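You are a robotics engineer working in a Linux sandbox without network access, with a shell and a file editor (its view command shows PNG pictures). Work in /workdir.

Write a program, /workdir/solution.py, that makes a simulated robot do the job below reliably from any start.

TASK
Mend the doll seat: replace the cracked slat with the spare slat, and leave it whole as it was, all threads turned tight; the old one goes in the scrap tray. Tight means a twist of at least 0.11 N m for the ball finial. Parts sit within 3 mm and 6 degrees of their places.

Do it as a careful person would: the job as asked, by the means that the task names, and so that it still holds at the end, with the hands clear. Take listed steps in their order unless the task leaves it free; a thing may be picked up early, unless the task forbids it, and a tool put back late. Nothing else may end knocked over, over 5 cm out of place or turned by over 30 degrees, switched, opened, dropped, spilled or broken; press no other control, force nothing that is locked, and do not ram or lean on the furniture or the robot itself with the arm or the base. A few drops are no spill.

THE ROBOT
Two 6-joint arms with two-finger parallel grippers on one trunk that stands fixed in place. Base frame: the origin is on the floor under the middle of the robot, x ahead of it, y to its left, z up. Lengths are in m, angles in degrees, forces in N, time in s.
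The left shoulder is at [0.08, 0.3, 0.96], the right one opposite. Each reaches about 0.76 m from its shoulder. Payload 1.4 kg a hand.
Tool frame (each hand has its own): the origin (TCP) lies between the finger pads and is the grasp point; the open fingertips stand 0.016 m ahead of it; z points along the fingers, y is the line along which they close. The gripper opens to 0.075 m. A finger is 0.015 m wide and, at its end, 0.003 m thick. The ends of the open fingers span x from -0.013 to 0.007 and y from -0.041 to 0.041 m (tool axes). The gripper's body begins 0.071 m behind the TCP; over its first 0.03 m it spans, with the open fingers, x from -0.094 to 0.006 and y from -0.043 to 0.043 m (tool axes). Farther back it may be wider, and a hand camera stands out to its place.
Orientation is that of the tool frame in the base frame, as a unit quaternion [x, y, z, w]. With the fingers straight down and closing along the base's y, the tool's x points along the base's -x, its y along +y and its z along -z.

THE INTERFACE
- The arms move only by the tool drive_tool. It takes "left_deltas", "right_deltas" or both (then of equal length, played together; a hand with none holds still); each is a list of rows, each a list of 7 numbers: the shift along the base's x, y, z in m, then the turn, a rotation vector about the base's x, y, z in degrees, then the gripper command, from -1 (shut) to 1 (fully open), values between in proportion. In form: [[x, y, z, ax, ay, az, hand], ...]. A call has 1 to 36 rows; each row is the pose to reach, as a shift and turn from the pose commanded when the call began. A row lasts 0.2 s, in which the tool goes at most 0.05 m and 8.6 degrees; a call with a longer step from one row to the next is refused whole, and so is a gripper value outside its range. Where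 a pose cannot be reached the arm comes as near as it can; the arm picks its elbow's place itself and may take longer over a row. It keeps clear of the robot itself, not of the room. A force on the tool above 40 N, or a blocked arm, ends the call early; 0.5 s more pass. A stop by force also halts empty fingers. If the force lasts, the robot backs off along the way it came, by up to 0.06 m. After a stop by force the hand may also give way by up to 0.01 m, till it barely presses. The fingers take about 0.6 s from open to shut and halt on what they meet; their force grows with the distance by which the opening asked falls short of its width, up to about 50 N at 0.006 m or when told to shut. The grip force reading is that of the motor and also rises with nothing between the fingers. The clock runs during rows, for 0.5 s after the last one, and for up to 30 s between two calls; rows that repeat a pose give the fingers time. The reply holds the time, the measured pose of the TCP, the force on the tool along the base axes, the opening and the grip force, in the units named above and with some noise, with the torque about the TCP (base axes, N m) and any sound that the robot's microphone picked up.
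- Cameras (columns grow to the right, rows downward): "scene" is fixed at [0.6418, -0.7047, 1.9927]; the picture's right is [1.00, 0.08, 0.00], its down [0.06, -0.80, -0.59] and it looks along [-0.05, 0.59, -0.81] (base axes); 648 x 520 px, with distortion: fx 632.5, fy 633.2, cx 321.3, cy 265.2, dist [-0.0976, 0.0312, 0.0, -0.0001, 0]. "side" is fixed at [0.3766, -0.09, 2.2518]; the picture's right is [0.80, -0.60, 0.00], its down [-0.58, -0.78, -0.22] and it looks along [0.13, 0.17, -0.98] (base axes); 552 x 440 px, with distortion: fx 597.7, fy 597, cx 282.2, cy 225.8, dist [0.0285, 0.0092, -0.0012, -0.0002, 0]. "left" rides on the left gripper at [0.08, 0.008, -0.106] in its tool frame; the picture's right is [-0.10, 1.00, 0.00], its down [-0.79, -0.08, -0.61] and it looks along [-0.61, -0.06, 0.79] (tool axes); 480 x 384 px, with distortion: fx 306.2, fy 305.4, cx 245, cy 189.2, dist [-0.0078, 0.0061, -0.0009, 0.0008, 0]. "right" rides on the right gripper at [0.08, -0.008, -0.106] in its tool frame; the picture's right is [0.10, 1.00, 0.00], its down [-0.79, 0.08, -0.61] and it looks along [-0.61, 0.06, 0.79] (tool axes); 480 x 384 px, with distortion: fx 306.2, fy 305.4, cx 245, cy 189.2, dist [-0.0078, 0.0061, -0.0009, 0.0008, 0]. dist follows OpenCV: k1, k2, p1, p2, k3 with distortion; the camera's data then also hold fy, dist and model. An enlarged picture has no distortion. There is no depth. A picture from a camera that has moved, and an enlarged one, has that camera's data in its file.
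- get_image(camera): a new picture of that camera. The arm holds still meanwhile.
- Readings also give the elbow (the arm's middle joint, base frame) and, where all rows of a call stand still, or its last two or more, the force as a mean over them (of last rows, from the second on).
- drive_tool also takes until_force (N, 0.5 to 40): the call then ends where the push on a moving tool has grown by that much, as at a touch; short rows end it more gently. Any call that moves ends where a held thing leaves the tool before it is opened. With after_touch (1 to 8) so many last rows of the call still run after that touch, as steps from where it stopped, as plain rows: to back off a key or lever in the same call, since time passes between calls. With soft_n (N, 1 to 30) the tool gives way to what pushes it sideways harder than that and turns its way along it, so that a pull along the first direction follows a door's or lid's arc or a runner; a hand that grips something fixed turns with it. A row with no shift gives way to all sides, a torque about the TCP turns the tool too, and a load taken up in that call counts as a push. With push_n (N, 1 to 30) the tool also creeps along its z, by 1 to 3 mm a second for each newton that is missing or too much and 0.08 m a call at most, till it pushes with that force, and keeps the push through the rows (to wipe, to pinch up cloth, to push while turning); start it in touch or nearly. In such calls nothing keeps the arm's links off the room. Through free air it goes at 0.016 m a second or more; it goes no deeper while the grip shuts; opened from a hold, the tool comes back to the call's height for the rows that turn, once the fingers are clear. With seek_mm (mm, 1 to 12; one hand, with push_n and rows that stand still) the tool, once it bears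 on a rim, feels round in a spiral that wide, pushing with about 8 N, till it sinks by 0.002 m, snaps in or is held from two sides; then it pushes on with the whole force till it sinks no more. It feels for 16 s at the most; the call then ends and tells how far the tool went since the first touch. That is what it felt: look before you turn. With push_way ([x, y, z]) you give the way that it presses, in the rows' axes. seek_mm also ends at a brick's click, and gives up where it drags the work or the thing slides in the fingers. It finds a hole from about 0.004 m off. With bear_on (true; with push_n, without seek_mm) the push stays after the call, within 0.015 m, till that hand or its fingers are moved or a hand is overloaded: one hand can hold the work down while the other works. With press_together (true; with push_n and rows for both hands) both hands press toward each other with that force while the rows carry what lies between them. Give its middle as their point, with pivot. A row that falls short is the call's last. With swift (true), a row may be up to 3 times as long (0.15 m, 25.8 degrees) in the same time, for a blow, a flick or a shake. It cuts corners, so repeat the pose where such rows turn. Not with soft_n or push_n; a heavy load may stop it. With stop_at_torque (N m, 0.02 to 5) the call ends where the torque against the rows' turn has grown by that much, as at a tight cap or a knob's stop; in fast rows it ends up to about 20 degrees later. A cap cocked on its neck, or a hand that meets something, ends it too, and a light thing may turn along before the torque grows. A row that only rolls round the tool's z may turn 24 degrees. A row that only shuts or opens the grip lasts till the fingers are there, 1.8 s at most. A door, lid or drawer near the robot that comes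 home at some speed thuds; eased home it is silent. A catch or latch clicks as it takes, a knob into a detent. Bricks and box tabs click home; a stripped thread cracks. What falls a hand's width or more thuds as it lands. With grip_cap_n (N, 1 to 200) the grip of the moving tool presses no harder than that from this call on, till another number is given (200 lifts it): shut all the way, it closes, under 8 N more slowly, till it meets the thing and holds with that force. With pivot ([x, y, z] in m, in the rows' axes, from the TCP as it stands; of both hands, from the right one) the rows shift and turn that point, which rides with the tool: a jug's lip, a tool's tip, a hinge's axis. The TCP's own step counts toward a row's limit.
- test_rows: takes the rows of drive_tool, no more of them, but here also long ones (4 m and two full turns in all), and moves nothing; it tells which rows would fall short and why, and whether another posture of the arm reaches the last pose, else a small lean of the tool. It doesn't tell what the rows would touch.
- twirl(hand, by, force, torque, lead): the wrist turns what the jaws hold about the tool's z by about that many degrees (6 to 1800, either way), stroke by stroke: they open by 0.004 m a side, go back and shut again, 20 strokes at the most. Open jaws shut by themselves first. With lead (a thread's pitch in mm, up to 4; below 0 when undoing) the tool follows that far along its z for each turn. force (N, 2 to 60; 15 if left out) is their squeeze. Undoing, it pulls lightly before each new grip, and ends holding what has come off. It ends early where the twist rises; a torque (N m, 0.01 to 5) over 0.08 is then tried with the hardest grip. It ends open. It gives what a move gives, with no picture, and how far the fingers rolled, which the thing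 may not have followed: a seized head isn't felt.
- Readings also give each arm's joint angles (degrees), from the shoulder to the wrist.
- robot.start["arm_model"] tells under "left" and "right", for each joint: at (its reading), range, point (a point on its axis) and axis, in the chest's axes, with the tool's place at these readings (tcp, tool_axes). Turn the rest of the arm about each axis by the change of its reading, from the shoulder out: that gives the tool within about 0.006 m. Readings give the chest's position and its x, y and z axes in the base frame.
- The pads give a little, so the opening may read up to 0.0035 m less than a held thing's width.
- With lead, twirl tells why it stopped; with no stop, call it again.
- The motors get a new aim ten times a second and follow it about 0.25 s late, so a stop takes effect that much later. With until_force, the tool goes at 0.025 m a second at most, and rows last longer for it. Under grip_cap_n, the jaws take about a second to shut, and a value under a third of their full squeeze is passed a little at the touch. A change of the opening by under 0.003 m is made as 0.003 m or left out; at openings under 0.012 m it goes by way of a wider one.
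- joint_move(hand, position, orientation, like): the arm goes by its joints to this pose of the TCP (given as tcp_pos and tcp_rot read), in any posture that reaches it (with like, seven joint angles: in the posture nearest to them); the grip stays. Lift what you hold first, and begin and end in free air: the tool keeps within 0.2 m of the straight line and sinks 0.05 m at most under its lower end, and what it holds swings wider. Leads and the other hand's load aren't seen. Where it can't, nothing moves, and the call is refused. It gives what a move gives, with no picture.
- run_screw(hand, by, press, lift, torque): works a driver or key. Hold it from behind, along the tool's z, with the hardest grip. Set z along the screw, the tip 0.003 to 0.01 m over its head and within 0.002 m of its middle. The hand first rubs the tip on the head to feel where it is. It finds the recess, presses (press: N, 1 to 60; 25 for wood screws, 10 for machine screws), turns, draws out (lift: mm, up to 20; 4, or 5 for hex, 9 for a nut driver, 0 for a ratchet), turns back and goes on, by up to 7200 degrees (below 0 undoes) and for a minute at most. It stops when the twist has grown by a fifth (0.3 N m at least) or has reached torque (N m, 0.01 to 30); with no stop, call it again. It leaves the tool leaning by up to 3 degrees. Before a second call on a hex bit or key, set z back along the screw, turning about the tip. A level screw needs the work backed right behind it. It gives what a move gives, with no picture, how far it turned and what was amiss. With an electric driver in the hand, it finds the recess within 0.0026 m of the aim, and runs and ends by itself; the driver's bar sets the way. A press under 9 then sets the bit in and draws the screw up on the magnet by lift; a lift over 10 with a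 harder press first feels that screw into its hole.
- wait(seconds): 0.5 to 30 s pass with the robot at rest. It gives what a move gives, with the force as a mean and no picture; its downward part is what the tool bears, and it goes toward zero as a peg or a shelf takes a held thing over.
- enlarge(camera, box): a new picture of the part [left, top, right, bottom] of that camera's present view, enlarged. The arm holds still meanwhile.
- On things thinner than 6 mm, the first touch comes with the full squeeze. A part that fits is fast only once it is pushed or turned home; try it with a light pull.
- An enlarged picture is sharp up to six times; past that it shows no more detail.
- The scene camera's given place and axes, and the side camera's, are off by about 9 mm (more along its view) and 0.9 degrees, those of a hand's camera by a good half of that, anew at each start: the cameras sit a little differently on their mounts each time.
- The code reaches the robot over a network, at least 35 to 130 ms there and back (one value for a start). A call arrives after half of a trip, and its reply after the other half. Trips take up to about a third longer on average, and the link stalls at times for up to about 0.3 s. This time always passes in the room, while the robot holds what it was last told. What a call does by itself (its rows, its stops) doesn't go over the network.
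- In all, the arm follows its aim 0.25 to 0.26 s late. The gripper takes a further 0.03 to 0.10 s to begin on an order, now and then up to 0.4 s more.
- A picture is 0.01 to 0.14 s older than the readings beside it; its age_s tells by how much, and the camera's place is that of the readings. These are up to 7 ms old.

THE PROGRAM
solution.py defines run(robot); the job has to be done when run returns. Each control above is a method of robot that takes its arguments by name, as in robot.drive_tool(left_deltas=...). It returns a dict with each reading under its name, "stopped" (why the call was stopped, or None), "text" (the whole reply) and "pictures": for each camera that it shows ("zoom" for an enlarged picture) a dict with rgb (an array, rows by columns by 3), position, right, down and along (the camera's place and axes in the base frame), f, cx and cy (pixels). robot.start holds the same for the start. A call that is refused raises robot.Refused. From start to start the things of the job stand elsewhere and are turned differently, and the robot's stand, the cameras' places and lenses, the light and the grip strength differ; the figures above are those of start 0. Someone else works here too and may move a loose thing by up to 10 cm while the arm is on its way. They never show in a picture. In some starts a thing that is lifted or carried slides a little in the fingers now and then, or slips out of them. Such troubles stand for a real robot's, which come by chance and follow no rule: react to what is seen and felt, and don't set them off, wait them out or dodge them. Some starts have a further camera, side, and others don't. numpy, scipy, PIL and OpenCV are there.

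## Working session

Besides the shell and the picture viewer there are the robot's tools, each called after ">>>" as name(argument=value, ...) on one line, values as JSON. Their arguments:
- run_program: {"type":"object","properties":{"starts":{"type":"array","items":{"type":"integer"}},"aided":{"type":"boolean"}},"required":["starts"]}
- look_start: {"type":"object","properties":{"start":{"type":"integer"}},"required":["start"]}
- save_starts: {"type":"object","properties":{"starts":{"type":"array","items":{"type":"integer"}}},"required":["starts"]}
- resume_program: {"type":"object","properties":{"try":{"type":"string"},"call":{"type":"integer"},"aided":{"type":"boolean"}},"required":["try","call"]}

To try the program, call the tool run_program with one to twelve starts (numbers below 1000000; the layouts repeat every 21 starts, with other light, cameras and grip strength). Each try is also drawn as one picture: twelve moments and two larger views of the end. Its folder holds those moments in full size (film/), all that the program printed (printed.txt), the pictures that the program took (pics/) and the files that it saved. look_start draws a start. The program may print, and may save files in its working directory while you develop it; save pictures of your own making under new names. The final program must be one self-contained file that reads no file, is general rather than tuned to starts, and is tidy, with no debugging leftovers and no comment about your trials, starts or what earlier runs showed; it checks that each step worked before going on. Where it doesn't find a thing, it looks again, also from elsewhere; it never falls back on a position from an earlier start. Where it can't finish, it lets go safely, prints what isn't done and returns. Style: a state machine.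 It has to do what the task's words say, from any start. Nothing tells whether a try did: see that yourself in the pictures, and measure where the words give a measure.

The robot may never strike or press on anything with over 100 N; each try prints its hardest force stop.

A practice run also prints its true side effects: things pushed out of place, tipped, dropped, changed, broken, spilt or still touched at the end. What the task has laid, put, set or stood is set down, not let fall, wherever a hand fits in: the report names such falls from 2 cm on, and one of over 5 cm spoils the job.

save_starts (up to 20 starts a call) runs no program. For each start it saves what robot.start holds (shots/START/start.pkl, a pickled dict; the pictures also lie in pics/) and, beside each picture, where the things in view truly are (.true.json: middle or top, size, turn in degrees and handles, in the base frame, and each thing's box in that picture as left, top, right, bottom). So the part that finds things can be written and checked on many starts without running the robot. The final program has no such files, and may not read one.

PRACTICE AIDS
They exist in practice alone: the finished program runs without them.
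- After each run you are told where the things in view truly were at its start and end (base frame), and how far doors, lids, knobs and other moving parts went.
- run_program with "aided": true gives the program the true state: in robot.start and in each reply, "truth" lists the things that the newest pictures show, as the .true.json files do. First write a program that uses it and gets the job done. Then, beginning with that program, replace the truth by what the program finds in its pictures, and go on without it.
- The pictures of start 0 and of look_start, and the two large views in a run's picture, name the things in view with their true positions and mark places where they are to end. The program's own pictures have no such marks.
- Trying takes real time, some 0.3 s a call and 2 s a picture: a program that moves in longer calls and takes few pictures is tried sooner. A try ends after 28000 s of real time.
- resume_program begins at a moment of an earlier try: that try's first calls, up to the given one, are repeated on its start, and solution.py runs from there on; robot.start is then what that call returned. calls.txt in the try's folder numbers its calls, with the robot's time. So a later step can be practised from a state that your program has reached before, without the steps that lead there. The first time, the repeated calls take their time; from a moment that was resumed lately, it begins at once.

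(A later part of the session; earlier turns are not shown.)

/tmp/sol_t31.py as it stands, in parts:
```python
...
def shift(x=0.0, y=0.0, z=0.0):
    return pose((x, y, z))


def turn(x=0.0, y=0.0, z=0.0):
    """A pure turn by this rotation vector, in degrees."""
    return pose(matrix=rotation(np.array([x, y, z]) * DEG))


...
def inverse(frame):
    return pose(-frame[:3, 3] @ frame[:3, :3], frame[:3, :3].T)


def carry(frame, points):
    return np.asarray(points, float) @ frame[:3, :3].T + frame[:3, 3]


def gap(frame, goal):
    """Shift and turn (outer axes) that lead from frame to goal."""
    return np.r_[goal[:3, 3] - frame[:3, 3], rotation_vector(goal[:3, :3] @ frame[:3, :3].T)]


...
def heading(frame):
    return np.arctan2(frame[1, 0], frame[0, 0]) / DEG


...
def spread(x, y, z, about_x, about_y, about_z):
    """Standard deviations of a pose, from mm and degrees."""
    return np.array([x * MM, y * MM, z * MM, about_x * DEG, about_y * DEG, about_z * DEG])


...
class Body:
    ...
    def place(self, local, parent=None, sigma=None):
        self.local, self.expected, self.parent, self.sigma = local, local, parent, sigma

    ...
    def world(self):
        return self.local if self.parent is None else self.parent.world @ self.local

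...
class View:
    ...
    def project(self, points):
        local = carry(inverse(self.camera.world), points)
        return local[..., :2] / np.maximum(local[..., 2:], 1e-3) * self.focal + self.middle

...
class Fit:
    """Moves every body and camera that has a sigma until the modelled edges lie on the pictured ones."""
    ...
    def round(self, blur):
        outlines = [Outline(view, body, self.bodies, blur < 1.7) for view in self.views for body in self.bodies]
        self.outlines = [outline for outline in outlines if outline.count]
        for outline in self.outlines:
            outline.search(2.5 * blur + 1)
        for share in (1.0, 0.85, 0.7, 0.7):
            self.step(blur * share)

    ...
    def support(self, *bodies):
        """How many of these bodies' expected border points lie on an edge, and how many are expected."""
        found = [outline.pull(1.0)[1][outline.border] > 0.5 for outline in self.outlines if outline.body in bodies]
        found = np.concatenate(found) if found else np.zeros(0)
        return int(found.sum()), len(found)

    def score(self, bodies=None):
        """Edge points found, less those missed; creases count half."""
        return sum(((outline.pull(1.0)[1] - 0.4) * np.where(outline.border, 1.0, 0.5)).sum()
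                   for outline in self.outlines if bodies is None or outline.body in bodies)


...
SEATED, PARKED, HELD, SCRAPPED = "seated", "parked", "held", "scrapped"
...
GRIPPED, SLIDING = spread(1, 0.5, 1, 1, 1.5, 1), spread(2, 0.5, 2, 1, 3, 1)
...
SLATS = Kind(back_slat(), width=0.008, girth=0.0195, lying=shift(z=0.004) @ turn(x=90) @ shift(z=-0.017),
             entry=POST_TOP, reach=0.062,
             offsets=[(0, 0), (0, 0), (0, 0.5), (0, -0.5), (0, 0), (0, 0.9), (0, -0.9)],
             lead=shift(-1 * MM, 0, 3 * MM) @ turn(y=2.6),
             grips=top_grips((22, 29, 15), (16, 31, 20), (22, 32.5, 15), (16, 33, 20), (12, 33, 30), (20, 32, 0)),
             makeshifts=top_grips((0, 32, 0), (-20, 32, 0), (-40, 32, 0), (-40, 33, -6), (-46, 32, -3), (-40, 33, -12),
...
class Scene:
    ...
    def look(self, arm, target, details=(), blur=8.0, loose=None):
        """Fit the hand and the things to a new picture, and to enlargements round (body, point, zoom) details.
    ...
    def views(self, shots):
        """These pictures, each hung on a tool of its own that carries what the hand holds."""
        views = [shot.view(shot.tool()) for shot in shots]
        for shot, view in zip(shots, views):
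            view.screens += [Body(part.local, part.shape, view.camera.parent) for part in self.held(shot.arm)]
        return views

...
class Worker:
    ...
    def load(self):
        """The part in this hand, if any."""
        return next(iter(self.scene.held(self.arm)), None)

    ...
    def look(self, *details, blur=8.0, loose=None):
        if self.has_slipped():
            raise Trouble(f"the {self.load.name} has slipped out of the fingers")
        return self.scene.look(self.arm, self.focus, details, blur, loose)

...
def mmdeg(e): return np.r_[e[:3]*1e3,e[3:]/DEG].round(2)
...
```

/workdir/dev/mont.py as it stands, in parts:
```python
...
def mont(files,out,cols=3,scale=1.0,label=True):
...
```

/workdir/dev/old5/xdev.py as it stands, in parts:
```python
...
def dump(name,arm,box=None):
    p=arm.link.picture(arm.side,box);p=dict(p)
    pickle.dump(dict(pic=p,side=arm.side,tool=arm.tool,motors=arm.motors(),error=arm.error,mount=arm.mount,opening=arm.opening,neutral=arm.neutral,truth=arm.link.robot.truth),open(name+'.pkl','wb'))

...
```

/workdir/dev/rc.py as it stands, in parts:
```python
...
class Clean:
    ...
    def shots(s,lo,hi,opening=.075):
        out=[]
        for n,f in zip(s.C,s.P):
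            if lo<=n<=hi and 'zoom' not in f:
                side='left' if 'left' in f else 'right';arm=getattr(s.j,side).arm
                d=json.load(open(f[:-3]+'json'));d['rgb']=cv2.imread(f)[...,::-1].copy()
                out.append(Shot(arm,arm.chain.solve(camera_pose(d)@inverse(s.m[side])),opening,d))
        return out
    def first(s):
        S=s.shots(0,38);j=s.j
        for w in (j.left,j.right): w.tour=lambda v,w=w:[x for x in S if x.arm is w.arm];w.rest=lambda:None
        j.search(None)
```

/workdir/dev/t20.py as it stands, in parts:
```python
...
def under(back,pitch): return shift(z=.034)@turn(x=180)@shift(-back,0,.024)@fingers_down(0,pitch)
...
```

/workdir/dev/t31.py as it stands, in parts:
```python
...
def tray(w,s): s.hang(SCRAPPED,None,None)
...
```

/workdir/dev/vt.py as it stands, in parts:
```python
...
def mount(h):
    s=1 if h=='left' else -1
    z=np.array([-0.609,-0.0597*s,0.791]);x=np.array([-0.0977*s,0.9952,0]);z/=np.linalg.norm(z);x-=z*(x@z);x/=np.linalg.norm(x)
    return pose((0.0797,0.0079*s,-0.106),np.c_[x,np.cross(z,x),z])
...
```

```bash
cd /workdir/dev; sed -n 310,400p p7_job.py; python3 -c "
import json
for t in json.load(open('/workdir/shots/113/pics/000_scene.true.json')) if isinstance(json.load(open('/workdir/shots/113/pics/000_scene.true.json')),list) else json.load(open('/workdir/shots/113/pics/000_scene.true.json')).get('things'): print(t)" | grep -i tray; cat rp.py; sed -n 484,506p ../runs/081_start113/calls.txt
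```

```text
            found, expected = fit.support(part)
            if found < 0.4 * expected - 4 or part.local[2, 3] - part.home[2, 3] > 4.5 * MM:
                raise Missing(part, "in its place")
            self.scene.put_home(part)
        self.left.rest()
        self.inspected = True

    def recover(self):
        """After trouble: see what the hands still hold, and get them clear of the seat and of each other."""
        scene = self.scene
        for worker in (self.left, self.right):
            if worker.load:
                worker.arm.close(HARD)
                if worker.has_slipped():
                    scene.lose(worker.load)
            if not worker.load:
                worker.withdraw()
                worker.arm.forget(1.0)
        part = self.left.load
        if part and scene.engaged(part):
            self.left.focus = scene.seat
            if self.attempt < 2:
                self.left.measure(part)
                self.left.draw_out(part)
            else:
                self.left.let_go(part, partial(scene.put_home, height=scene.on_seat(part)[2, 3]))
        self.upset = False

    def give_up(self):
        """Set down whatever the hands hold and take them clear."""
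        for worker, state in ((self.left, self.park), (self.right, self.scrap)):
            self.perform((self.recover,))
            for last_resort in (state, worker.lower_and_open):
                if worker.load:
                    self.perform((last_resort, worker.load))
        self.perform((self.recover,))


def run(robot):
    Job(robot).run()
{'name': 'scrap tray', 'centre': [0.601, -0.12, 0.737], 'size': [0.2, 0.15, 0.035], 'yaw': -50.0, 'tilt': 0, 'foot_top_z': [0.72, 0.755], 'box': [302, 324, 430, 446]}
import sys;A=sys.argv[1:];sys.argv=sys.argv[:1]
exec(open('/workdir/dev/t25.py').read())
import glob,os,json
from mont import mont
os.chdir('/tmp')
def picture(run,call):
    L=[l.split() for l in open(f'/workdir/runs/{run}/calls.txt')];C=[int(l[0]) for l in L if l[-1] in('get_image','enlarge')]
    P=sorted((f for f in glob.glob(f'/workdir/runs/{run}/pics/*.png') if not f.split('/')[-1].startswith('000')),key=lambda f:int(f.split('/')[-1].split('_')[0]))
    assert len(P)==len(C),(len(P),len(C))
    f=P[C.index(call)];d=json.load(open(f[:-3]+'json'));d['rgb']=cv2.imread(f)[...,::-1].copy();return d
def show(*a): pass
def log(*a): print(*a)
484 897.0 s enlarge
485 897.1 s enlarge
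486 914.7 s drive_tool
487 915.5 s joint_move
488 915.6 s get_image
489 918.8 s drive_tool
490 918.9 s get_image
491 919.5 s get_image
492 922.1 s enlarge
493 922.2 s enlarge
494 925.2 s drive_tool
495 926.8 s drive_tool
496 928.5 s drive_tool
497 930.1 s drive_tool
498 931.7 s drive_tool
499 932.9 s drive_tool
500 933.0 s get_image
501 935.0 s drive_tool
502 938.0 s drive_tool
503 944.2 s drive_tool
504 945.1 s joint_move
505 945.6 s test_rows
506 946.8 s drive_tool
```

```bash
cd /workdir/dev; sed -n '/^class Arm/,$p' p4_arm.py
```

```text
class Arm:
    """Moves one hand by its true pose: allows for the joints' friction and for what its camera saw of their error."""

    def __init__(self, link, side):
        self.link, self.side = link, side
        self.chain = Chain(link.robot.start, side)
        self.error, self.offset, self.slack = np.zeros(6), np.zeros(3), np.zeros(6)
        self.usual = self.error, self.offset
        tie = np.block([[np.eye(6), np.zeros((6, 3))], [-self.chain.forward(self.chain.zero)[1][:3], np.eye(3)]])
        self.likely_errors = tie * np.r_[np.array([1, 1, 1.5, 3, 2.5, 2.5]) * DEG, np.full(3, 6 * MM)]
        self.doubt = self.likely_errors @ self.likely_errors.T
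        self.seen_at = self.motors()
        self.lag = USUAL_LAG.copy()
        self.aim = self.motors()
        self.grip = 1.0
        picture = link.robot.start["pictures"][side]
        self.mount = inverse(self.chain.forward(self.aim)[0]) @ camera_pose(picture)
        self.neutral, self.calibrated = None, False
        self.body = Body(self.tool)
        self.kick = np.full((2, 6), 1.3)

    def reading(self, name):
        return self.link.readings[f"{self.side}_{name}"]

    @property
    def opening(self):
        return self.reading("opening")

    def motors(self):
        """The motors' angles, refined by the finer reading of the tool's pose."""
        angles = np.radians(self.reading("joint angles"))[JOINTS]
        frame, jacobian = self.chain.forward(angles)
        read = pose(self.reading("tcp_pos"), Rotation.from_quat(self.reading("tcp_rot")).as_matrix())
        trust = np.repeat([1 / 1e-4, 1 / 6e-4], 3)
        system = np.vstack([jacobian * trust[:, None], np.eye(6) / 5e-4])
        return angles + np.linalg.lstsq(system, np.r_[gap(frame, read) * trust, np.zeros(6)], rcond=None)[0]

    def joints(self):
        return self.motors() + self.slack

    def forward(self, angles):
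        """The tool's true pose and its Jacobian."""
        frame, jacobian = self.chain.forward(angles + self.error)
        return shift(*self.offset) @ frame, jacobian

    @property
    def tool(self):
        return self.forward(self.joints())[0]

    def jacobian(self, point):
        """How each joint shifts and turns a thing at this point that goes with the hand."""
        frame, jacobian = self.forward(self.joints())
        jacobian[:3] += np.cross(jacobian[3:].T, point - frame[:3, 3]).T
        return jacobian

    def believe(self, tool, angles):
        """Take this as the tool's true pose at these angles, and share the surprise out among the arm's errors."""
        travel = min(1.0, np.abs(angles - self.seen_at).max() / (30 * DEG)) + 0.02
        self.doubt += travel * np.diag(np.r_[np.full(6, 0.25 * DEG), np.full(3, 2.5 * MM)] ** 2)
        self.seen_at = angles
        for _ in range(3):
            frame, jacobian = self.forward(angles)
            effect = np.c_[jacobian, np.eye(6, 3)]
            gain = self.doubt @ effect.T @ np.linalg.inv(effect @ self.doubt @ effect.T + 1e-9 * np.eye(6))
            change = gain @ gap(frame, tool)
            self.error, self.offset = self.error + change[:6], self.offset + change[6:]
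        self.doubt -= gain @ effect @ self.doubt

    def forget(self, share):
        """Draw the arm's errors back toward those that hold all over the table."""
        self.error = self.error + share * (self.usual[0] - self.error)
        self.offset = self.offset + share * (self.usual[1] - self.offset)

    def sees(self, tool, point):
        """Whether the camera shows this point ahead of the fingers with the tool at this pose."""
        right, down, along = carry(inverse(tool @ self.mount), point)
        return abs(right) < 0.7 * along and -0.55 * along < down < 0.3 * along

    def uncertainty(self):
        """How far off the tool may be before a look."""
        return spread(4, 4, 4, 1, 1, 1) + np.repeat([0, np.sqrt(np.trace(self.doubt[3:6, 3:6]) / 3)], 3)

    def angles_for(self, tool, seed=None):
        angles = self.chain.solve(shift(*-self.offset) @ tool, None if seed is None else seed + self.error)
        return None if angles is None else angles - self.error

    def room(self, tool):
        """Degrees left to the nearest joint limit with the tool at this pose."""
        return self.chain.room(self.angles_for(tool))

    def ease(self, tool, bend=35):
        """The same, if the elbow is to keep this much of a bend: an arm that is stretched out has no reach to spare."""
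        angles = self.angles_for(tool)
        return min(self.chain.room(angles), 0 if angles is None else angles[2] / DEG - bend)

    def send(self, aims, **options):
        """Play a list of motor aims, split into rows and calls that the robot accepts."""
        aims = [np.clip(aim, self.chain.limits[:, 0] + 0.2 * DEG, self.chain.limits[:, 1] - 0.2 * DEG) for aim in aims]
        rows, last = [], self.aim
        for aim in aims:
            step = gap(self.chain.forward(last)[0], self.chain.forward(aim)[0])
            count = int(max(np.linalg.norm(step[:3]) / 0.04, np.linalg.norm(step[3:]) / (7.8 * DEG))) + 1
            rows += [last + (aim - last) * (i + 1) / count for i in range(count)]
            last = aim
        while rows:
            batch, rows = rows[:36], rows[36:]
            begin = self.chain.forward(self.aim)[0]
            steps = [gap(begin, self.chain.forward(aim)[0]) for aim in batch]
            deltas = [[*map(float, step[:3]), *map(float, step[3:] / DEG), float(self.grip)] for step in steps]
            reply = self.link.call("drive_tool", **{f"{self.side}_deltas": deltas}, **options)
            self.aim = batch[-1]
            stopped = reply["stopped"] or next((reply[key] for key in reply if "out of reach" in key), None)
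            if stopped:
                self.anchor()
                return stopped
        return None

    def anchor(self):
        """Make the commanded pose a known one again."""
        self.aim = self.motors()
        frame = self.chain.forward(self.aim)[0]
        try:
            self.link.call("joint_move", hand=self.side, position=frame[:3, 3].tolist(),
                           orientation=Rotation.from_matrix(frame[:3, :3]).as_quat().tolist(),
                           like=list(self.reading("joint angles")))
        except Trouble as trouble:
            print(trouble)

    def follow(self, path, rest=1, **options):
        """Take the motors through these angles, each aimed ahead by its friction."""
        last, ahead = self.joints(), self.aim - self.joints()
        way, run, aims = np.zeros(6), np.zeros(6), []
        mark = last.copy()
        for index, angles in enumerate(path):
            coming = path[min(index + 2, len(path) - 1)] - mark
            now = np.where(np.abs(coming) > 0.12 * DEG, np.sign(coming), way)
            run = np.where(now == way, run, 0) + np.abs(angles - last)
            way = now
            mark = np.where(way * (angles - mark) > 0, angles, mark)
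            ahead = np.where(way > 0, self.lag[0] + PLAY, np.where(way < 0, self.lag[1] - PLAY, ahead))
            if not aims and np.abs(last + ahead - self.aim).max() > 0.5 * DEG:
                aims.append(0.2 * self.aim + 0.8 * (last + ahead))
            aims.append(np.where(way == 0, self.aim, angles + ahead))
            last = angles
        stopped = self.send(aims + aims[-1:] * rest, **options)
        self.slack = np.where(way == 0, self.slack, -way * PLAY)
        if not stopped:
            seen = self.aim - self.motors()
            for row, sign in enumerate((1, -1)):
                usable = (way == sign) & (run > 0.6 * DEG) & (np.abs(seen / USUAL_LAG[row] - 1) < 0.7)
                self.lag[row, usable] += 0.35 * (seen - self.lag[row])[usable]
        return stopped

    def bear(self, path, force, ease):
        """Go on from the first of these angles through the others while exerting a force; ease takes it off again."""
        middle, half = self.lag.mean(0), (self.lag[0] - self.lag[1]) / 2
        aims = []
        for angles, motion in zip(path, np.gradient(path, axis=0)):
            load = force @ self.chain.forward(angles)[1][:3] / STIFFNESS
            way = np.clip(motion / (0.05 * DEG) + np.clip(load / half, -1, 1), -1, 1)
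            aims.append(angles + middle + way * half + load)
        stopped = self.send(aims + aims[-1:] + [path[-1] + middle] * ease)
        if stopped:
            raise Trouble(f"the {self.side} arm was stopped: {stopped}")

    def plan(self, goals, speed, angles=None, turn_speed=38.0):
        """Motor angles, one set for each row, along straight lines through these tool poses."""
        angles, path = self.joints() if angles is None else angles, []
        frame = self.forward(angles)[0]
        for goal in goals:
            step = gap(frame, goal)
            seconds = max(np.linalg.norm(step[:3]) / speed, np.linalg.norm(step[3:]) / DEG / turn_speed)
            count = max(1, int(np.ceil(seconds / 0.2)))
            parts = list(np.arange(1, count + 1) / count)
            if count > 2 and goal is goals[-1]:
                parts.insert(-1, 1 - 0.3 / count)
            for part in parts:
                angles = self.angles_for(moved(frame, step * part), angles)
                if self.chain.room(angles) < -1.0:
                    raise Trouble(f"the {self.side} arm cannot reach {moved(frame, step * part)[:3, 3].round(3)}")
                path.append(angles)
            frame = goal
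        return path

    def go(self, path, **options):
        stopped = self.follow(path, **options)
        if stopped:
            raise Trouble(f"the {self.side} arm was stopped: {stopped}")

    def move(self, *goals, speed=0.1, **options):
        self.go(self.plan(goals, speed), **options)

    def nudge(self, change):
        """Step the motors by a fraction of their friction's width, with pulses of one row."""
        goal, middle, half = self.motors() + change, self.lag.mean(0), (self.lag[0] - self.lag[1]) / 2
        for _ in range(6):
            before = self.motors()
            left = np.where(change != 0, goal - before, 0)
            active = np.abs(left) > 0.035 * DEG
            if not active.any():
                break
            which = (left[active] < 0).astype(int), np.nonzero(active)[0]
            pulse, strength = np.zeros(6), self.kick[which] + 1.6 * np.sqrt(np.abs(left[active]) / DEG)
            pulse[active] = (np.sign(left) * half)[active] * strength
            self.send([np.where(active, before, goal) + middle + pulse, goal + middle])
            share = (self.motors() - before)[active] / left[active]
            self.kick[which] = np.clip(self.kick[which] + 0.2 * np.clip(0.8 - share, -1.5, 1), 0.5, 2.4)

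    def sink(self, depth, push=np.zeros(6)):
        """Lower the tool by the shoulder alone, so that no other joint breaks loose but those that push it aside."""
        angles, half = self.motors(), (self.lag[0] - self.lag[1]) / 2
        change = -depth / self.chain.forward(angles)[1][2, 1]
        parts = np.array([0, 0] * bool(push.any()) + [0, 0.35, 0.7, 1, 1])
        aims = np.tile(angles + self.lag.mean(0) + push + half * np.clip(push / (0.2 * DEG), -1, 1), (len(parts), 1))
        aims[:, 1] = angles[1] + self.lag[int(change < 0), 1] + change * parts
        self.send(aims)

    def touch_down(self, reach=0.045):
        """Lower the hand, by this much at the most, till it or what it holds rests on something."""
        lever = abs(self.forward(self.joints())[1][2, 1])
        stride = lever * (self.lag[0, 1] / 2 + TOUCH * lever / STIFFNESS[1])
        heights, shortfall = [self.tool[2, 3]], 0.0
        while heights[0] - heights[-1] < reach:
            self.sink(stride + shortfall)
            heights.append(self.tool[2, 3])
            sunk = heights[-2] - heights[-1]
            note("sink", round(sunk * 1e3, 1), "of", round(stride * 1e3, 1))  # dev
            if len(heights) == 2 and sunk < min(0.65 * stride, 4 * MM):
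                shortfall = stride - max(sunk, 0.0)     # the shoulder's friction may be higher than was reckoned
            elif sunk < 0.3 * stride:
                return self.relax()
        raise Trouble(f"the {self.side} hand finds nothing to rest on")

    def relax(self):
        """Stop pressing on whatever the hand bears against."""
        self.send([self.motors() + self.lag.mean(0)] * 2)

    def permits(self, tools):
        """Whether the robot would let the hand go through these poses, with room for the joints' lag."""
        begin = self.chain.forward(self.aim)[0]
        solved = [self.angles_for(tool) for tool in tools]
        if min(map(self.chain.room, solved)) < 2:
            return False
        steps = [gap(begin, shift(-0.005, 0, -0.008) @ self.chain.forward(angles)[0]) for angles in solved]
        deltas = [[*map(float, step[:3]), *map(float, step[3:] / DEG), float(self.grip)] for step in steps]
        return "fall short" not in self.link.call("test_rows", **{f"{self.side}_deltas": deltas})["text"]

    def set_opening(self, width, **options):
        self.grip = float(np.clip(2 * width / FULL_OPENING - 1, -1, 1))
        self.send([self.aim] * 2, **options)

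    def close(self, force):
        self.grip = -1.0
        self.send([self.aim] * 3, grip_cap_n=float(force))
        return self.opening

    def shoot(self, box=None):
        return Shot(self, self.joints(), self.opening, self.link.picture(self.side, box))

    def calibrate(self, shots):
        """Find where the camera sits on the hand from the two open fingertips, if both show clearly."""
        views = [shot.view(Body(np.eye(4))) for shot in shots]
        brightest = np.max([view.rgb for view in views], axis=(0, 3))
        half, rays = np.mean([shot.opening for shot in shots]) / 2 + FINGERTIP[1], []
        for side in (-1, 1):
            tip = find_tip(brightest, views[0].project([FINGERTIP[0], side * half, FINGERTIP[2]]))
            if tip is None:
                return
            rays.append(views[0].rays(tip)[0])
        reach = np.linalg.lstsq(np.c_[-rays[0], rays[1]], [0, 2 * half, 0], rcond=None)[0]
        place = FINGERTIP * [1, 0, 1] - (reach[0] * rays[0] + reach[1] * rays[1]) / 2
        if np.linalg.norm(place - self.mount[:3, 3]) < 0.02:
            self.mount[:3, 3], self.neutral = place, np.median([view.neutral for view in views], axis=0)
            self.calibrated = True


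class Shot(namedtuple("Shot", "arm angles opening picture")):
    """A picture from a hand's camera and how the arm stood."""

    def tool(self):
        return Body(self.arm.forward(self.angles)[0], sigma=self.arm.uncertainty())

    def view(self, tool):
        """The picture, hung on a body that stands for the tool."""
        screens = hand_pieces(tool, self.opening) + [Body(np.eye(4), TRUNK)]
        return View(self.picture, Body(self.arm.mount, parent=tool), self.arm.neutral, screens)


def hand_pieces(tool, opening):
    fingers = [Body(shift(y=side * opening / 2), FINGERS[side], tool) for side in (-1, 1)]
    return fingers + [Body(np.eye(4), PALM, tool)]


def hand_bodies(frame, opening):
    """A whole hand with its tool at this pose; the first body stands for the tool."""
    tool = Body(frame, WRIST)
    return [tool, *hand_pieces(tool, opening)]


def camera_pose(picture):
    axes = np.c_[picture["right"], picture["down"], picture["along"]]
    return pose(picture["position"], Rotation.from_matrix(axes).as_matrix())


def find_tip(brightness, near, reach=36):
    """The top of the dark finger that enters a window of the picture from below."""
    u, v = np.round(near).astype(int) - reach
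    window = cv2.resize(brightness[v:v + 2 * reach, u:u + 2 * reach], None, fx=4, fy=4, interpolation=cv2.INTER_CUBIC)
    dark, bright = np.percentile(window[-20:], 8), np.median(window[:60])
    labels = cv2.connectedComponents((window < (dark + bright) / 2).astype(np.uint8))[1]
    counts = np.bincount(labels[-1])[1:]
    if bright < 1.5 * dark or not counts.any():
        return None
    rows, columns = np.nonzero(labels == counts.argmax() + 1)
    top = rows.min()
    if top < 8:
        return None
    return np.array([(columns[rows < top + 5].mean() + 0.5) / 4 - 0.5 + u, top / 4 - 0.5 + v])
```

```bash
cd /workdir/dev; cat t25.py | head -30; grep -n "def show" -A28 *.py | head -60; sed -n 1,104p p5_scene.py | grep -n "under\|Kind\|SLATS" ; cat mk.sh; cat e26.py | head -80
```

```text
import pickle,io,sys
exec(open('/tmp/sol_t31.py').read())
def load(f):
    class U(pickle.Unpickler):
        def persistent_load(s,k): return None if k=='robot' else globals()[k]
        def find_class(s,m,n): return globals()[n] if n in globals() and not m.startswith(('numpy','builtins','copyreg')) else super().find_class(m,n)
    return patch(U(open(f,'rb')).load())
if __name__=='__main__':
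  import glob
  for r in sys.argv[1:]:
    for f in sorted(glob.glob(f'../runs/{r}/cp_*.pkl'),key=lambda f:int(f.split('_')[-1][:-4])):
        a=load(f).left.arm;print(f[-14:],a.kick.ravel(),(a.lag/DEG).ravel())
def cp(r,s,n): return load(f'/workdir/runs/{r}_start{s}/cp_{n}.pkl')
ds.py:7:def show(*a): pass
ds.py-8-def load(s,name,run='018'):
ds.py-9-    d=f'/workdir/runs/{run}_start{s}/';D_=pickle.load(open(d+name+'.pkl','rb'));st=pickle.load(open(d+'start.pkl','rb'))
ds.py-10-    sc=Scene([]);T={t['name']:t for t in st['truth']};T.update({t['name']:t for t in D_['truth']})
ds.py-11-    for b,n in((sc.seat,'top rail'),(sc.stand,'slat stand'),(sc.tray,'scrap')):
ds.py-12-        t=T[n];b.place(on_table(*t.get('centre',t.get('top'))[:2],t['yaw']),None,b.sigma)
ds.py-13-    return sc,D_
ds.py-14-def mkview(D_,tool,mount=None):
ds.py-15-    return View(D_['pic'],Body(D_['mount'] if mount is None else mount,parent=tool),D_['neutral'],hand_pieces(tool,D_['opening'])+[Body(np.eye(4),TRUNK)])
ds.py-16-STARTS=[0,1,2,3,4,5,6,7,9,10,11,12]
--
final.py:350:    def shows(self, point):
final.py-351-        return bool(self.contains(self.project(point)))
final.py-352-
final.py-353-    def box(self, point, zoom):
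final.py-354-        """The part of the picture round this point that is to be enlarged."""
final.py-355-        half = self.size / 2 / zoom
final.py-356-        middle = np.clip(self.project(point), half, self.size - half)
final.py-357-        return [*(middle - half), *(middle + half)]
final.py-358-
final.py-359-    def cast(self, bodies, pixels):
final.py-360-        """Distance, material and normal of what these pixels should show."""
final.py-361-        rays = self.rays(pixels)
final.py-362-        reach, material, normal = np.full(len(rays), np.inf), np.zeros(len(rays), int), np.zeros((len(rays), 3))
final.py-363-        for body in list(bodies) + self.screens:
final.py-364-            frame = body.world
final.py-365-            origin, local = carry(inverse(frame), self.camera.world[:3, 3]), rays @ frame[:3, :3]
final.py-366-            for solid in body.shape:
final.py-367-                distance, face = solid.hit(origin, local)
final.py-368-                nearer = distance < reach
final.py-369-                reach[nearer], material[nearer] = distance[nearer], solid.material
final.py-370-                normal[nearer] = face[nearer] @ frame[:3, :3].T
final.py-371-        return reach, material, normal
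final.py-372-
final.py-373-
final.py-374-def read_image(image, pixels):
final.py-375-    return cv2.remap(image, pixels.astype(np.float32), None, cv2.INTER_LINEAR, borderMode=cv2.BORDER_REPLICATE)
final.py-376-
final.py-377-
final.py-378-class Outline:
--
p3_vision.py:100:    def shows(self, point):
p3_vision.py-101-        return bool(self.contains(self.project(point)))
p3_vision.py-102-
p3_vision.py-103-    def box(self, point, zoom):
p3_vision.py-104-        """The part of the picture round this point that is to be enlarged."""
p3_vision.py-105-        half = self.size / 2 / zoom
p3_vision.py-106-        middle = np.clip(self.project(point), half, self.size - half)
p3_vision.py-107-        return [*(middle - half), *(middle + half)]
p3_vision.py-108-
p3_vision.py-109-    def cast(self, bodies, pixels):
p3_vision.py-110-        """Distance, material and normal of what these pixels should show."""
p3_vision.py-111-        rays = self.rays(pixels)
p3_vision.py-112-        reach, material, normal = np.full(len(rays), np.inf), np.zeros(len(rays), int), np.zeros((len(rays), 3))
p3_vision.py-113-        for body in list(bodies) + self.screens:
p3_vision.py-114-            frame = body.world
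p3_vision.py-115-            origin, local = carry(inverse(frame), self.camera.world[:3, 3]), rays @ frame[:3, :3]
p3_vision.py-116-            for solid in body.shape:
p3_vision.py-117-                distance, face = solid.hit(origin, local)
p3_vision.py-118-                nearer = distance < reach
25:def under_grips(*choices):
62:class Kind:
75:    under: list = ()
79:SLATS = Kind(back_slat(), width=0.008, girth=0.0195, lying=shift(z=0.004) @ turn(x=90) @ shift(z=-0.017),
86:             under=under_grips((35, 10, 20), (45, 10, 0), (-35, 10, 20)), edges=edge_grips(-0.5, 18.3, (-32, 38)))
87:RAILS = Kind(top_rail(), width=0.022, girth=0.014, lying=shift(z=0.011) @ turn(x=90) @ shift(z=-0.0165),
92:             under=under_grips((40, 0, 10), (50, 0, 0), (-40, 0, 20)), edges=edge_grips(4, 7, (-64, 58)))
93:FINIALS = Kind(ball_finial(), width=0.0238, girth=0.031, lying=shift(z=BALL_RADIUS) @ turn(y=77) @ shift(*-BALL),
#!/bin/bash
# ./mk.sh files... ; CP=run:start:call embeds a checkpoint
cd /workdir/dev; cat p1_geom.py p2_shapes.py dims.py p3_vision.py p4_arm.py p5_scene.py p6_work.py p7_job.py dbg.py xdev.py "$@" > ../solution.py
if [ -n "$CP" ]; then IFS=: read r s n <<<"$CP"; echo "CP_N=$n;CP='$(base64 -w0 ../runs/${r}_start$s/cp_$n.pkl)'" >> ../solution.py; else echo "CP=None" >> ../solution.py; fi
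python3 -m py_compile ../solution.py
def run(robot): drive(robot)
```

```bash
cd /workdir/dev; sed -n '/^class Fit/,$p' p3_vision.py | head -170
```

```text
class Fit:
    """Moves every body and camera that has a sigma until the modelled edges lie on the pictured ones."""

    def __init__(self, views, bodies, blur=8.0):
        self.views, self.bodies = views, bodies
        chains = [b for start in list(bodies) + [v.camera for v in views] for b in start.lineage()]
        self.free = [b for b in dict.fromkeys(chains) if b.sigma is not None]
        while blur > 1.0:
            self.round(blur)
            blur *= 0.55
        self.round(0.8)

    def round(self, blur):
        outlines = [Outline(view, body, self.bodies, blur < 1.7) for view in self.views for body in self.bodies]
        self.outlines = [outline for outline in outlines if outline.count]
        for outline in self.outlines:
            outline.search(2.5 * blur + 1)
        for share in (1.0, 0.85, 0.7, 0.7):
            self.step(blur * share)

    def step(self, blur):
        trust = np.concatenate([body.sigma ** -2.0 for body in self.free])
        drift = np.concatenate([gap(np.eye(4), inverse(body.expected) @ body.local) for body in self.free])
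        matrix, vector = np.diag(trust), -trust * drift
        for outline in self.outlines:
            miss, sure = outline.pull(blur)
            slopes = outline.slopes(self.free)
            weights = sure * np.where(outline.border, 1.0, 0.5) / (0.5 + blur) ** 2
            matrix += slopes.T @ (slopes * weights[:, None])
            vector += slopes.T @ (weights * miss)
        self.covariance = np.linalg.inv(matrix)
        for body, change in zip(self.free, (self.covariance @ vector).reshape(-1, 6)):
            body.local = body.local @ moved(np.eye(4), change)

    def support(self, *bodies):
        """How many of these bodies' expected border points lie on an edge, and how many are expected."""
        found = [outline.pull(1.0)[1][outline.border] > 0.5 for outline in self.outlines if outline.body in bodies]
        found = np.concatenate(found) if found else np.zeros(0)
        return int(found.sum()), len(found)

    def score(self, bodies=None):
        """Edge points found, less those missed; creases count half."""
        return sum(((outline.pull(1.0)[1] - 0.4) * np.where(outline.border, 1.0, 0.5)).sum()
                   for outline in self.outlines if bodies is None or outline.body in bodies)


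CELL = 0.008
AREA = np.stack(np.meshgrid(np.arange(-0.05, 1.05, CELL), np.arange(-0.6, 0.95, CELL), indexing="ij"), -1)


def marks(root, bodies):
    """Points spread through the coloured solids of a group, in its root's frame, by material and height."""
    found = {}
    for body in bodies:
        for solid in body.shape:
            if solid.material in (GREEN, WOOD, RED):
                ranges = zip(solid.points.min(0), solid.points.max(0))
                axes = [np.linspace(a, b, 2 * int((b - a) / 0.018 + 1) + 1)[1::2] for a, b in ranges]
                points = np.stack(np.meshgrid(*axes), -1).reshape(-1, 3)
                frame = pose(root.world[:3, 3] * [0, 0, 1], root.world[:3, :3]) @ inverse(root.world) @ body.world
                for point in carry(frame, points[solid.distance(points) < 2 * MM]):
                    found.setdefault((solid.material, round(point[2] / 0.015) * 0.015), []).append(point[:2])
    return found


def guesses(view, root, bodies, others, allowed, count):
    """The likeliest allowed poses of a group that keeps its height and its way up, judged by its colours alone."""
    pixels = np.stack(np.meshgrid(*[np.arange(0, size, 4) for size in view.size]), -1)
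    known = view.cast(others, pixels.reshape(-1, 2))[1].reshape(pixels.shape[:2])
    coloured = np.maximum(view.maps[GREEN], view.maps[WOOD])
    pad, (rows, columns) = 24, AREA.shape[:2]
    turns = np.arange(0, 360, 10)
    scores = np.zeros((len(turns), rows, columns), np.float32)
    for (material, height), points in marks(root, bodies).items():
        hidden = cv2.dilate(np.isin(known, (material, HAND)).astype(np.float32), np.ones((3, 3)))
        hidden = cv2.resize(hidden, tuple(view.size))
        image = (1.6 * view.maps[material] + 0.4 * coloured * (material != RED) - 1) * (1 - hidden)
        at = view.project(np.dstack([AREA, np.full((rows, columns), height)]))
        layer = np.pad(read_image(cv2.blur(image, (5, 5)), at) * view.contains(at), pad)
        for score, angle in zip(scores, turns):
            for i, j in np.round(np.array(points) @ turn(z=angle)[:2, :2].T / CELL).astype(int) + pad:
                score += layer[i:i + rows, j:j + columns]
    found, scores[:, ~allowed(AREA)] = [], -np.inf
    for _ in range(count):
        k, i, j = np.unravel_index(scores.argmax(), scores.shape)
        frame = shift(*AREA[i, j], root.world[2, 3]) @ turn(z=turns[k]) @ pose(matrix=root.world[:3, :3])
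        found.append((float(scores[k, i, j]), frame))
        scores[np.arange(k - 2, k + 3) % len(turns), max(i - 4, 0):i + 5, max(j - 4, 0):j + 5] = -np.inf
    return found


def ball_guesses(view, others, radius, height, allowed, count):
    """The likeliest allowed places of a ball with its middle at this height: round, pale and smoothly shaded."""
    pixels = np.stack(np.meshgrid(*[np.arange(6, size - 6, 2) for size in view.size]), -1)
    rays, eye = view.rays(pixels.reshape(-1, 2)).reshape(*pixels.shape[:2], 3), view.camera.world[:3, 3]
    middles = eye + rays * (height - eye[2]) / np.minimum(rays[..., 2:], -0.3)
    across = np.cross(rays, view.camera.world[:3, 1])
    across /= np.linalg.norm(across, axis=2, keepdims=True)
    outs = [radius * (np.cos(a) * across + np.sin(a) * np.cross(rays, across)) for a in np.arange(16) * np.pi / 8]

    def ring(image, share):
        return np.array([read_image(image, view.project(middles + share * out)) for out in outs])

    logs = np.log(cv2.GaussianBlur(view.rgb, (0, 0), 0.8) + 10)
    inner, outer, pale = ring(logs, 0.8), ring(logs, 1.2), ring(view.maps[IVORY], 0.8).mean(0)
    outline = np.percentile(np.linalg.norm(inner - outer, axis=3), 25, axis=0)
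    rough = np.linalg.norm(inner - (np.roll(inner, 1, 0) + np.roll(inner, -1, 0)) / 2, axis=3).mean(0)
    known = view.cast(others, pixels[::2, ::2].reshape(-1, 2))[1].reshape(pixels[::2, ::2].shape[:2])
    hidden = cv2.dilate(np.isin(known, (IVORY, HAND)).astype(np.float32), np.ones((3, 3)))
    scores = outline * pale / (1 + 40 * rough) * (1 - cv2.resize(hidden, pixels.shape[1::-1]))
    found, scores[~allowed(middles)] = [], -1
    for _ in range(count):
        row, column = np.unravel_index(scores.argmax(), scores.shape)
        found.append((float(scores[row, column]), middles[row, column]))
        scores[np.linalg.norm(middles - middles[row, column], axis=2) < 2 * radius] = -1
    return found


def blemish(view, slat):
    """How strongly a line across the slat's face stands out."""
    side = np.sign(carry(inverse(slat.world), view.camera.world[:3, 3])[1])
    x, z = np.meshgrid(np.arange(-0.05, 0.05, 0.0005), np.arange(0.011, 0.023, 0.0005))
    points = carry(slat.world, np.dstack([x, np.full_like(x, side * 0.004), z]))
    face = np.log(read_image(cv2.GaussianBlur(view.rgb, (0, 0), 1.2), view.project(points)) + 10)
    unevenness = np.linalg.norm(face - median_filter(face, (1, 25, 1)), axis=2)
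    return float(np.median(unevenness.max(1)))
```

```bash
cd /workdir/dev; sed -n 20,34p p5_scene.py; grep -n "def show" -A22 dbg.py xdev.py | head -50
cat p1_geom.py p2_shapes.py dims.py p3_vision.py p4_arm.py p5_scene.py p6_work.py p7_job.py dbg.py xdev.py e26.py > /tmp/sol_t31.py; echo "CP=None" >> /tmp/sol_t31.py
cat > t70.py <<'E'
exec(open('/workdir/dev/rc.py').read())
run=A[0]
c=Clean(run);c.first();j=c.j;sc=j.scene;arm=j.right.arm
print('tray',sc.tray.world[:3,3].round(4),heading(sc.tray.world))
R=[n for n,f in zip(c.C,c.P) if 'right' in f and n>100]
calls=[int(a) for a in A[1:]] or R[-4:]
slat=sc.slats[0]
for p in (*sc.slats[1:],sc.rail,*sc.finials): p.known=False
ims=[]
for k,(n,blur) in enumerate(zip(calls,(16,12,8,8,8))):
    shot=c.shots(n,n,.006)[0]
    arm.shoot=lambda box=None:shot
    arm.joints=lambda:shot.angles
    arm.body.place(arm.tool)
    if k==0:
        slat.status=HELD;slat.place(inverse(SLATS.under[1]),arm.body,SLIDING)
    before=arm.tool;t0=sc.tray.world
    fit=sc.look(arm,sc.tray,blur=blur)
    print(n,'support',fit.support(sc.tray),fit.support(slat),'hand moved',mmdeg(gap(before,arm.tool)),'tray',sc.tray.world[:3,3].round(4),round(heading(sc.tray.world),1))
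    print('   ends',(carry(inverse(sc.tray.world)@slat.world,[[-.0655,0,.017],[.0655,0,.017]])*1e3).round(0).tolist())
    im=fit.views[0].rgb.clip(0,255).astype(np.uint8)[...,::-1].copy();im=cv2.resize(im,None,fx=1.5,fy=1.5)
    for b in (sc.tray,slat,sc.seat):
        for s in b.shape:
            P=fit.views[0].project(carry(b.world,s.points))
            if np.isfinite(P).all() and np.abs(P).max()<5000:
                cv2.polylines(im,[cv2.convexHull((P*1.5).astype(np.int32))],True,(0,255,255),1)
    ims.append(im[:450])
mont(ims,'/workdir/v/a.png',2)
E
python3 t70.py 081_start113
```

```text
    """Grips on a bar's faces from either end, each given by mm back from the middle, mm up from the foot, and pitch."""
    return [turn(z=sense) @ shift(-back * MM, 0, up * MM) @ fingers_down(0, pitch)
            for back, up, pitch in choices for sense in (0, 180)]


def under_grips(*choices):
    """The like from below, for the hand that takes a bar over from the other."""
    return [turn(x=180) @ grip for grip in top_grips(*[(-ahead, -up, pitch) for ahead, up, pitch in choices])]


def leaning_grips(up, backs):
    """Grips that lean across a standing bar to reach farther, and tip it as they shut; up is that of the fingertips."""
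    choices = product((0, 12, -12, 25, -25), (0, -15, 15), backs, (0, 180))
    return [turn(z=sense) @ shift(-back * MM, 0, up * MM) @ turn(x=lean) @ fingers_down(0, pitch) @ shift(*-TIPS)
            for lean, pitch, back, sense in choices]
xdev.py:8:def show(fit,scene,arm):
xdev.py-9-    SHOT[0]+=1;n=arm.link.robot.n
xdev.py-10-    if DRAW[0]:
xdev.py-11-        ims=[cv2.resize(draw(fit,v,1),(480,384)) for v in fit.views];cv2.imwrite(f'f{n:04d}.jpg',np.hstack(ims))
xdev.py-12-    names=[('seat',scene.seat),('stand',scene.stand),('tray',scene.tray)]+[(p.name.replace(' ','')[:6],p) for p in scene.parts]
xdev.py-13-    S=[(k,*fit.support(b)) for k,b in names]
xdev.py-14-    log(f'      look#{n}',(arm.error/DEG).round(1),'seat',(scene.seat.world[:2,3]*1e3).round(),round(heading(scene.seat.world)),' '.join(f'{k}:{a}/{b}' for k,a,b in S if b))
xdev.py-15-def rep(tag,a): log(tag,NOW[0],a.side,(a.tool[:3,3]*1e3).round(1),'F',a.reading('force'),'M',a.reading('moment'),'op',a.opening,a.reading('grasp_force'))
xdev.py-16-def keep(name,arm,box=None):
xdev.py-17-    p=arm.link.picture(arm.side,box)
xdev.py-18-    pickle.dump(dict(pic=dict(p),tool=arm.tool,mount=arm.mount,opening=arm.opening,neutral=arm.neutral,read={k:v for k,v in arm.link.readings.items() if k not in('pictures','text')}),open(name+'.pkl','wb'))
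xdev.py-19-    cv2.imwrite(name+'.png',p['rgb'][...,::-1])
xdev.py-20-def szoom(link,name,P,half=54,cam='scene'):
xdev.py-21-    p=link.robot.get_image(camera=cam)['pictures'][cam]
xdev.py-22-    L=carry(inverse(camera_pose(p)),P);u,v=L[:2]/L[2]*p['f']+[p['cx'],p['cy']];h,w=p['rgb'].shape[:2];hv=half*h/w
xdev.py-23-    u=np.clip(u,half,w-half);v=np.clip(v,hv,h-hv);z=link.picture(cam,[u-half,v-hv,u+half,v+hv]);cv2.imwrite(name+'.png',z['rgb'][...,::-1])
xdev.py-24-def _names(): return {id(v):k for k,v in globals().items() if isinstance(v,type) and v.__module__==Body.__module__ or k in('FRAME','STAND','TRAY','SLATS','RAILS','FINIALS')}
xdev.py-25-class Wrap:
xdev.py-26-    def __init__(s,r,n=0): s.r=r;s.n=n;s.start=r.start;s.Refused=r.Refused;s.truth=[];s.seen=[]
xdev.py-27-    def __getattr__(s,k):
xdev.py-28-        def f(**a):
xdev.py-29-            s.n+=1;t=time.time();drop=k=='drive_tool' and inject(a);r=getattr(s.r,k)(**a)
xdev.py-30-            if drop: r=dict(r,stopped='the held thing left the tool (injected)')
find slat stand 98 115 1 [242. 335. 720.] 0 133
find seat 166 190 1 [384. 100. 720.] 0 -8
find scrap tray 94 95 1 [ 611. -121.  720.] 0 131
adjust 15 12.3
adjust 15 13.0
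find spare slat 102 105 5 [220. 316. 728.] 3 -47
tray [ 0.61 -0.12  0.72] 131.27141513295618
488 support (51, 52) (58, 64) hand moved [ 1.62  0.41 -0.24  0.02  0.4   0.02] tray [ 0.61 -0.12  0.72] 131.1
   ends [[42.0, -12.0, 258.0], [-86.0, 12.0, 274.0]]
490 support (175, 182) (41, 72) hand moved [ 4.46 -3.02 -0.1  -0.48  0.37 -0.03] tray [ 0.61 -0.12  0.72] 131.2
   ends [[48.0, -8.0, 75.0], [-82.0, 13.0, 79.0]]
491 support (174, 180) (40, 73) hand moved [-0.19  0.12 -0.02 -0.02 -0.05  0.01] tray [ 0.61 -0.12  0.72] 131.2
   ends [[48.0, -8.0, 76.0], [-81.0, 13.0, 78.0]]
500 support (106, 112) (0, 71) hand moved [-1.65 -0.72 -0.62  0.48 -1.02 -0.33] tray [ 0.61 -0.12  0.72] 131.5
   ends [[49.0, -17.0, 20.0], [-80.0, 4.0, 14.0]]
```

View /workdir/v/a.png

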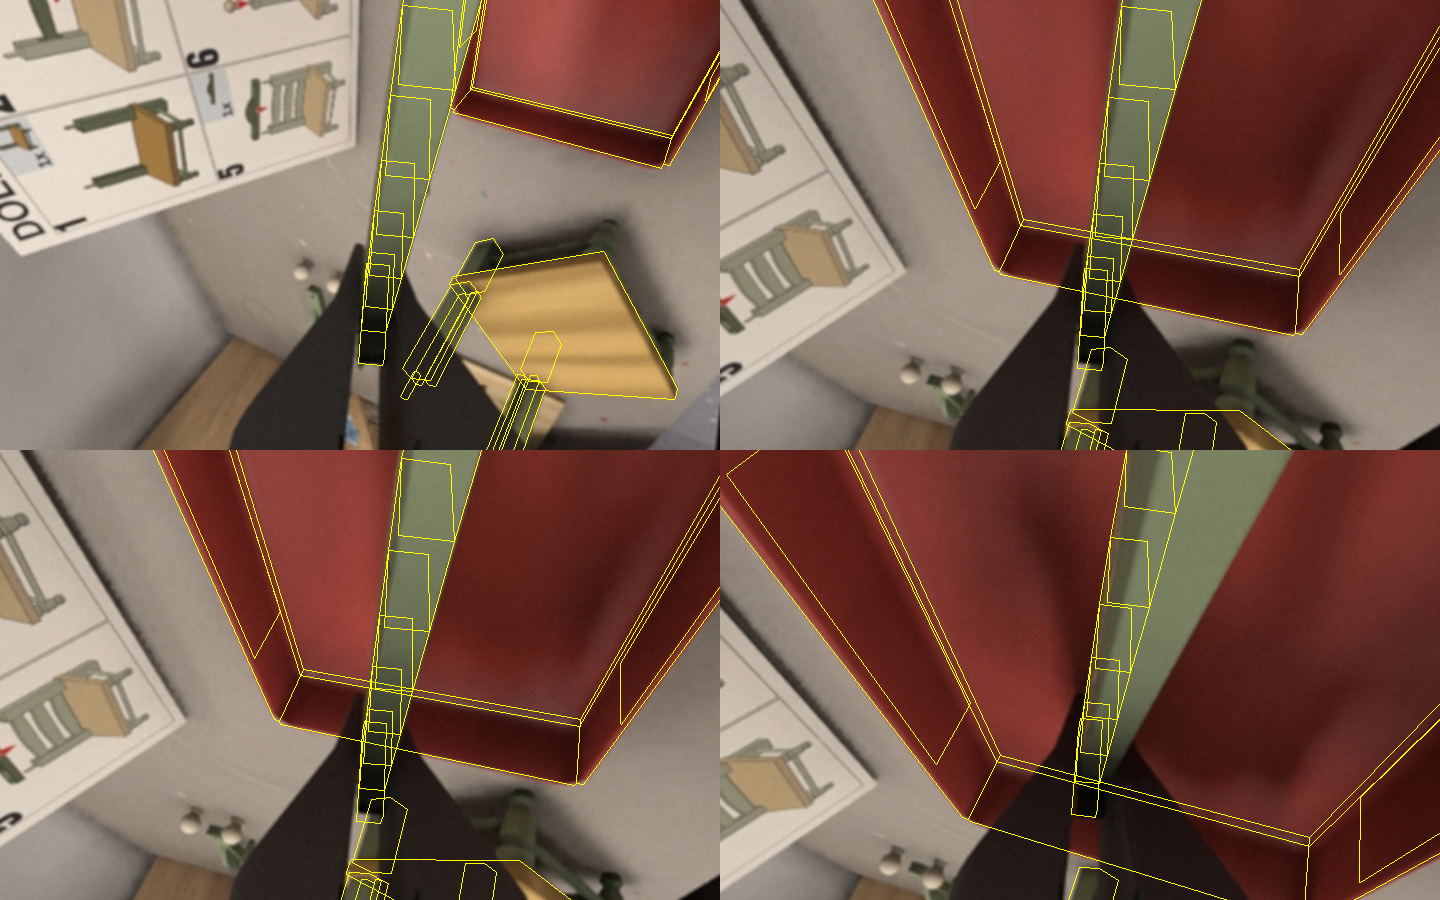

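```bash
cd /workdir/dev; grep -n "^GRIPPED\|^SLIDING\|^LYING\|^STANDING\|^UPSIDE\|^TIPS" p*.py; cat > t71.py <<'E'
exec(open('/workdir/dev/rc.py').read())
run=A[0]
c=Clean(run);c.first();j=c.j;sc=j.scene;arm=j.right.arm
pickle.dump(dict(tray=sc.tray.local,seat=sc.seat.local,stand=sc.stand.local,mount=arm.mount,neutral=arm.neutral,error=arm.error,offset=arm.offset,doubt=arm.doubt),open(f'/tmp/first_{run}.pkl','wb'))
slat=sc.slats[0]
for p in (*sc.slats[1:],sc.rail,*sc.finials): p.known=False
print('mount',arm.mount[:3,3].round(4),c.m['right'][:3,3].round(4),arm.calibrated)
ims=[]
for n in (488,491,500):
    shot=c.shots(n,n,.006)[0]
    arm.shoot=lambda box=None:shot
    arm.joints=lambda:shot.angles
    arm.body.place(arm.tool)
    slat.status=HELD;slat.place(inverse(SLATS.under[1]),arm.body,SLIDING)
    fit=sc.look(arm,sc.tray,blur=16)
    arm.body.sigma=None;res=[]
    for dx,dz,a in product((-.012,0,.012),(-.008,0,.008),(-24,-16,-8,0,8,16,24)):
        slat.place(shift(dx,0,dz)@turn(y=a)@inverse(SLATS.under[1]),arm.body,spread(8,1,8,1,8,1))
        f=Fit(fit.views,[slat],6.0);res.append((f.score([slat]),f.support(slat),slat.local))
    res.sort(key=lambda r:-r[0])
    for s,sup,l in res[:5]:
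        slat.local=l
        print(n,round(s,1),sup,mmdeg(gap(SLATS.under[1],inverse(l))),(carry(inverse(sc.tray.world)@slat.world,[[-.0655,0,.017],[.0655,0,.017]])*1e3).round(0).tolist())
    slat.local=res[0][2]
    im=fit.views[0].rgb.clip(0,255).astype(np.uint8)[...,::-1].copy();im=cv2.resize(im,None,fx=3,fy=3,interpolation=cv2.INTER_CUBIC);im=(255*(im/255)**.6).astype(np.uint8)
    for s in slat.shape:
        P=fit.views[0].project(carry(slat.world,s.points))
        if np.isfinite(P).all() and np.abs(P).max()<5000:
            cv2.polylines(im,[cv2.convexHull((P*3+1).astype(np.int32))],True,(0,255,255),1)
    ims.append(im[:800,600:1160])
mont(ims,'/workdir/v/a.png',3)
E
time python3 t71.py 081_start113 | tail -17
```

```text
p5_scene.py:11:TIPS = np.array([0, 0, 0.0165])
p5_scene.py:12:UPSIDE_DOWN = shift(z=0.034) @ turn(x=180)
p5_scene.py:15:STANDING, LYING = spread(2, 2, 0.2, 0.5, 0.2, 2), spread(2, 2, 2, 2, 2, 2)
p5_scene.py:16:GRIPPED, SLIDING = spread(1, 0.5, 1, 1, 1.5, 1), spread(2, 0.5, 2, 1, 3, 1)
find spare slat 102 105 5 [220. 316. 728.] 3 -47
mount [ 0.08 -0.01 -0.1 ] [ 0.08 -0.01 -0.11] True
488 32.9 (72, 78) [-17.11  -1.95   4.97   1.61  -4.04   1.12] [[27.0, -9.0, 262.0], [-101.0, 15.0, 275.0]]
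488 32.5 (71, 76) [-6.75 -1.79  6.4   1.72 -3.05  1.  ] [[38.0, -10.0, 263.0], [-91.0, 13.0, 274.0]]
488 32.2 (70, 77) [-19.6   -1.87   5.65   1.62  -3.55   1.07] [[25.0, -8.0, 263.0], [-103.0, 15.0, 275.0]]
488 31.8 (70, 76) [-9.7  -2.16  3.86  1.52 -4.92  1.31] [[34.0, -11.0, 260.0], [-94.0, 13.0, 275.0]]
488 31.6 (69, 75) [-20.89  -1.74   6.23   1.73  -3.01   0.92] [[24.0, -8.0, 264.0], [-105.0, 15.0, 275.0]]
491 30.3 (71, 79) [-16.32  -2.     4.91   1.35  -4.17   1.2 ] [[34.0, -5.0, 76.0], [-95.0, 16.0, 79.0]]
491 28.0 (66, 76) [-10.65  -2.3    3.16   1.24  -5.36   1.43] [[39.0, -6.0, 73.0], [-90.0, 15.0, 80.0]]
491 27.9 (64, 72) [-16.2   -2.     4.83   1.41  -4.3    1.21] [[34.0, -5.0, 76.0], [-95.0, 16.0, 80.0]]
491 27.9 (64, 72) [ 3.29 -2.17  4.31  1.33 -5.04  1.42] [[53.0, -8.0, 74.0], [-76.0, 12.0, 80.0]]
491 27.8 (62, 71) [-21.69  -1.78   6.4    1.51  -2.95   0.99] [[29.0, -4.0, 78.0], [-101.0, 16.0, 78.0]]
500 35.6 (80, 86) [-21.79  -2.63   7.27   1.4  -17.1    1.79] [[28.0, -11.0, 22.0], [-96.0, 16.0, 55.0]]
500 4.9 (56, 91) [-12.54  -2.72   6.9    1.3  -17.48   1.93] [[36.0, -13.0, 19.0], [-88.0, 14.0, 53.0]]
500 2.7 (50, 85) [ -6.41  -2.46   9.11   1.39 -15.77   1.71] [[43.0, -14.0, 20.0], [-82.0, 12.0, 50.0]]
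500 2.6 (43, 77) [10.75 -1.7  20.66  0.59 -1.59  0.68] [[60.0, -13.0, 37.0], [-69.0, 7.0, 36.0]]
500 1.2 (45, 79) [ 7.46 -1.97 18.73  0.69 -3.42  0.92] [[57.0, -13.0, 34.0], [-72.0, 8.0, 37.0]]
real	0m40.715s
user	0m46.384s
sys	0m0.483s
```

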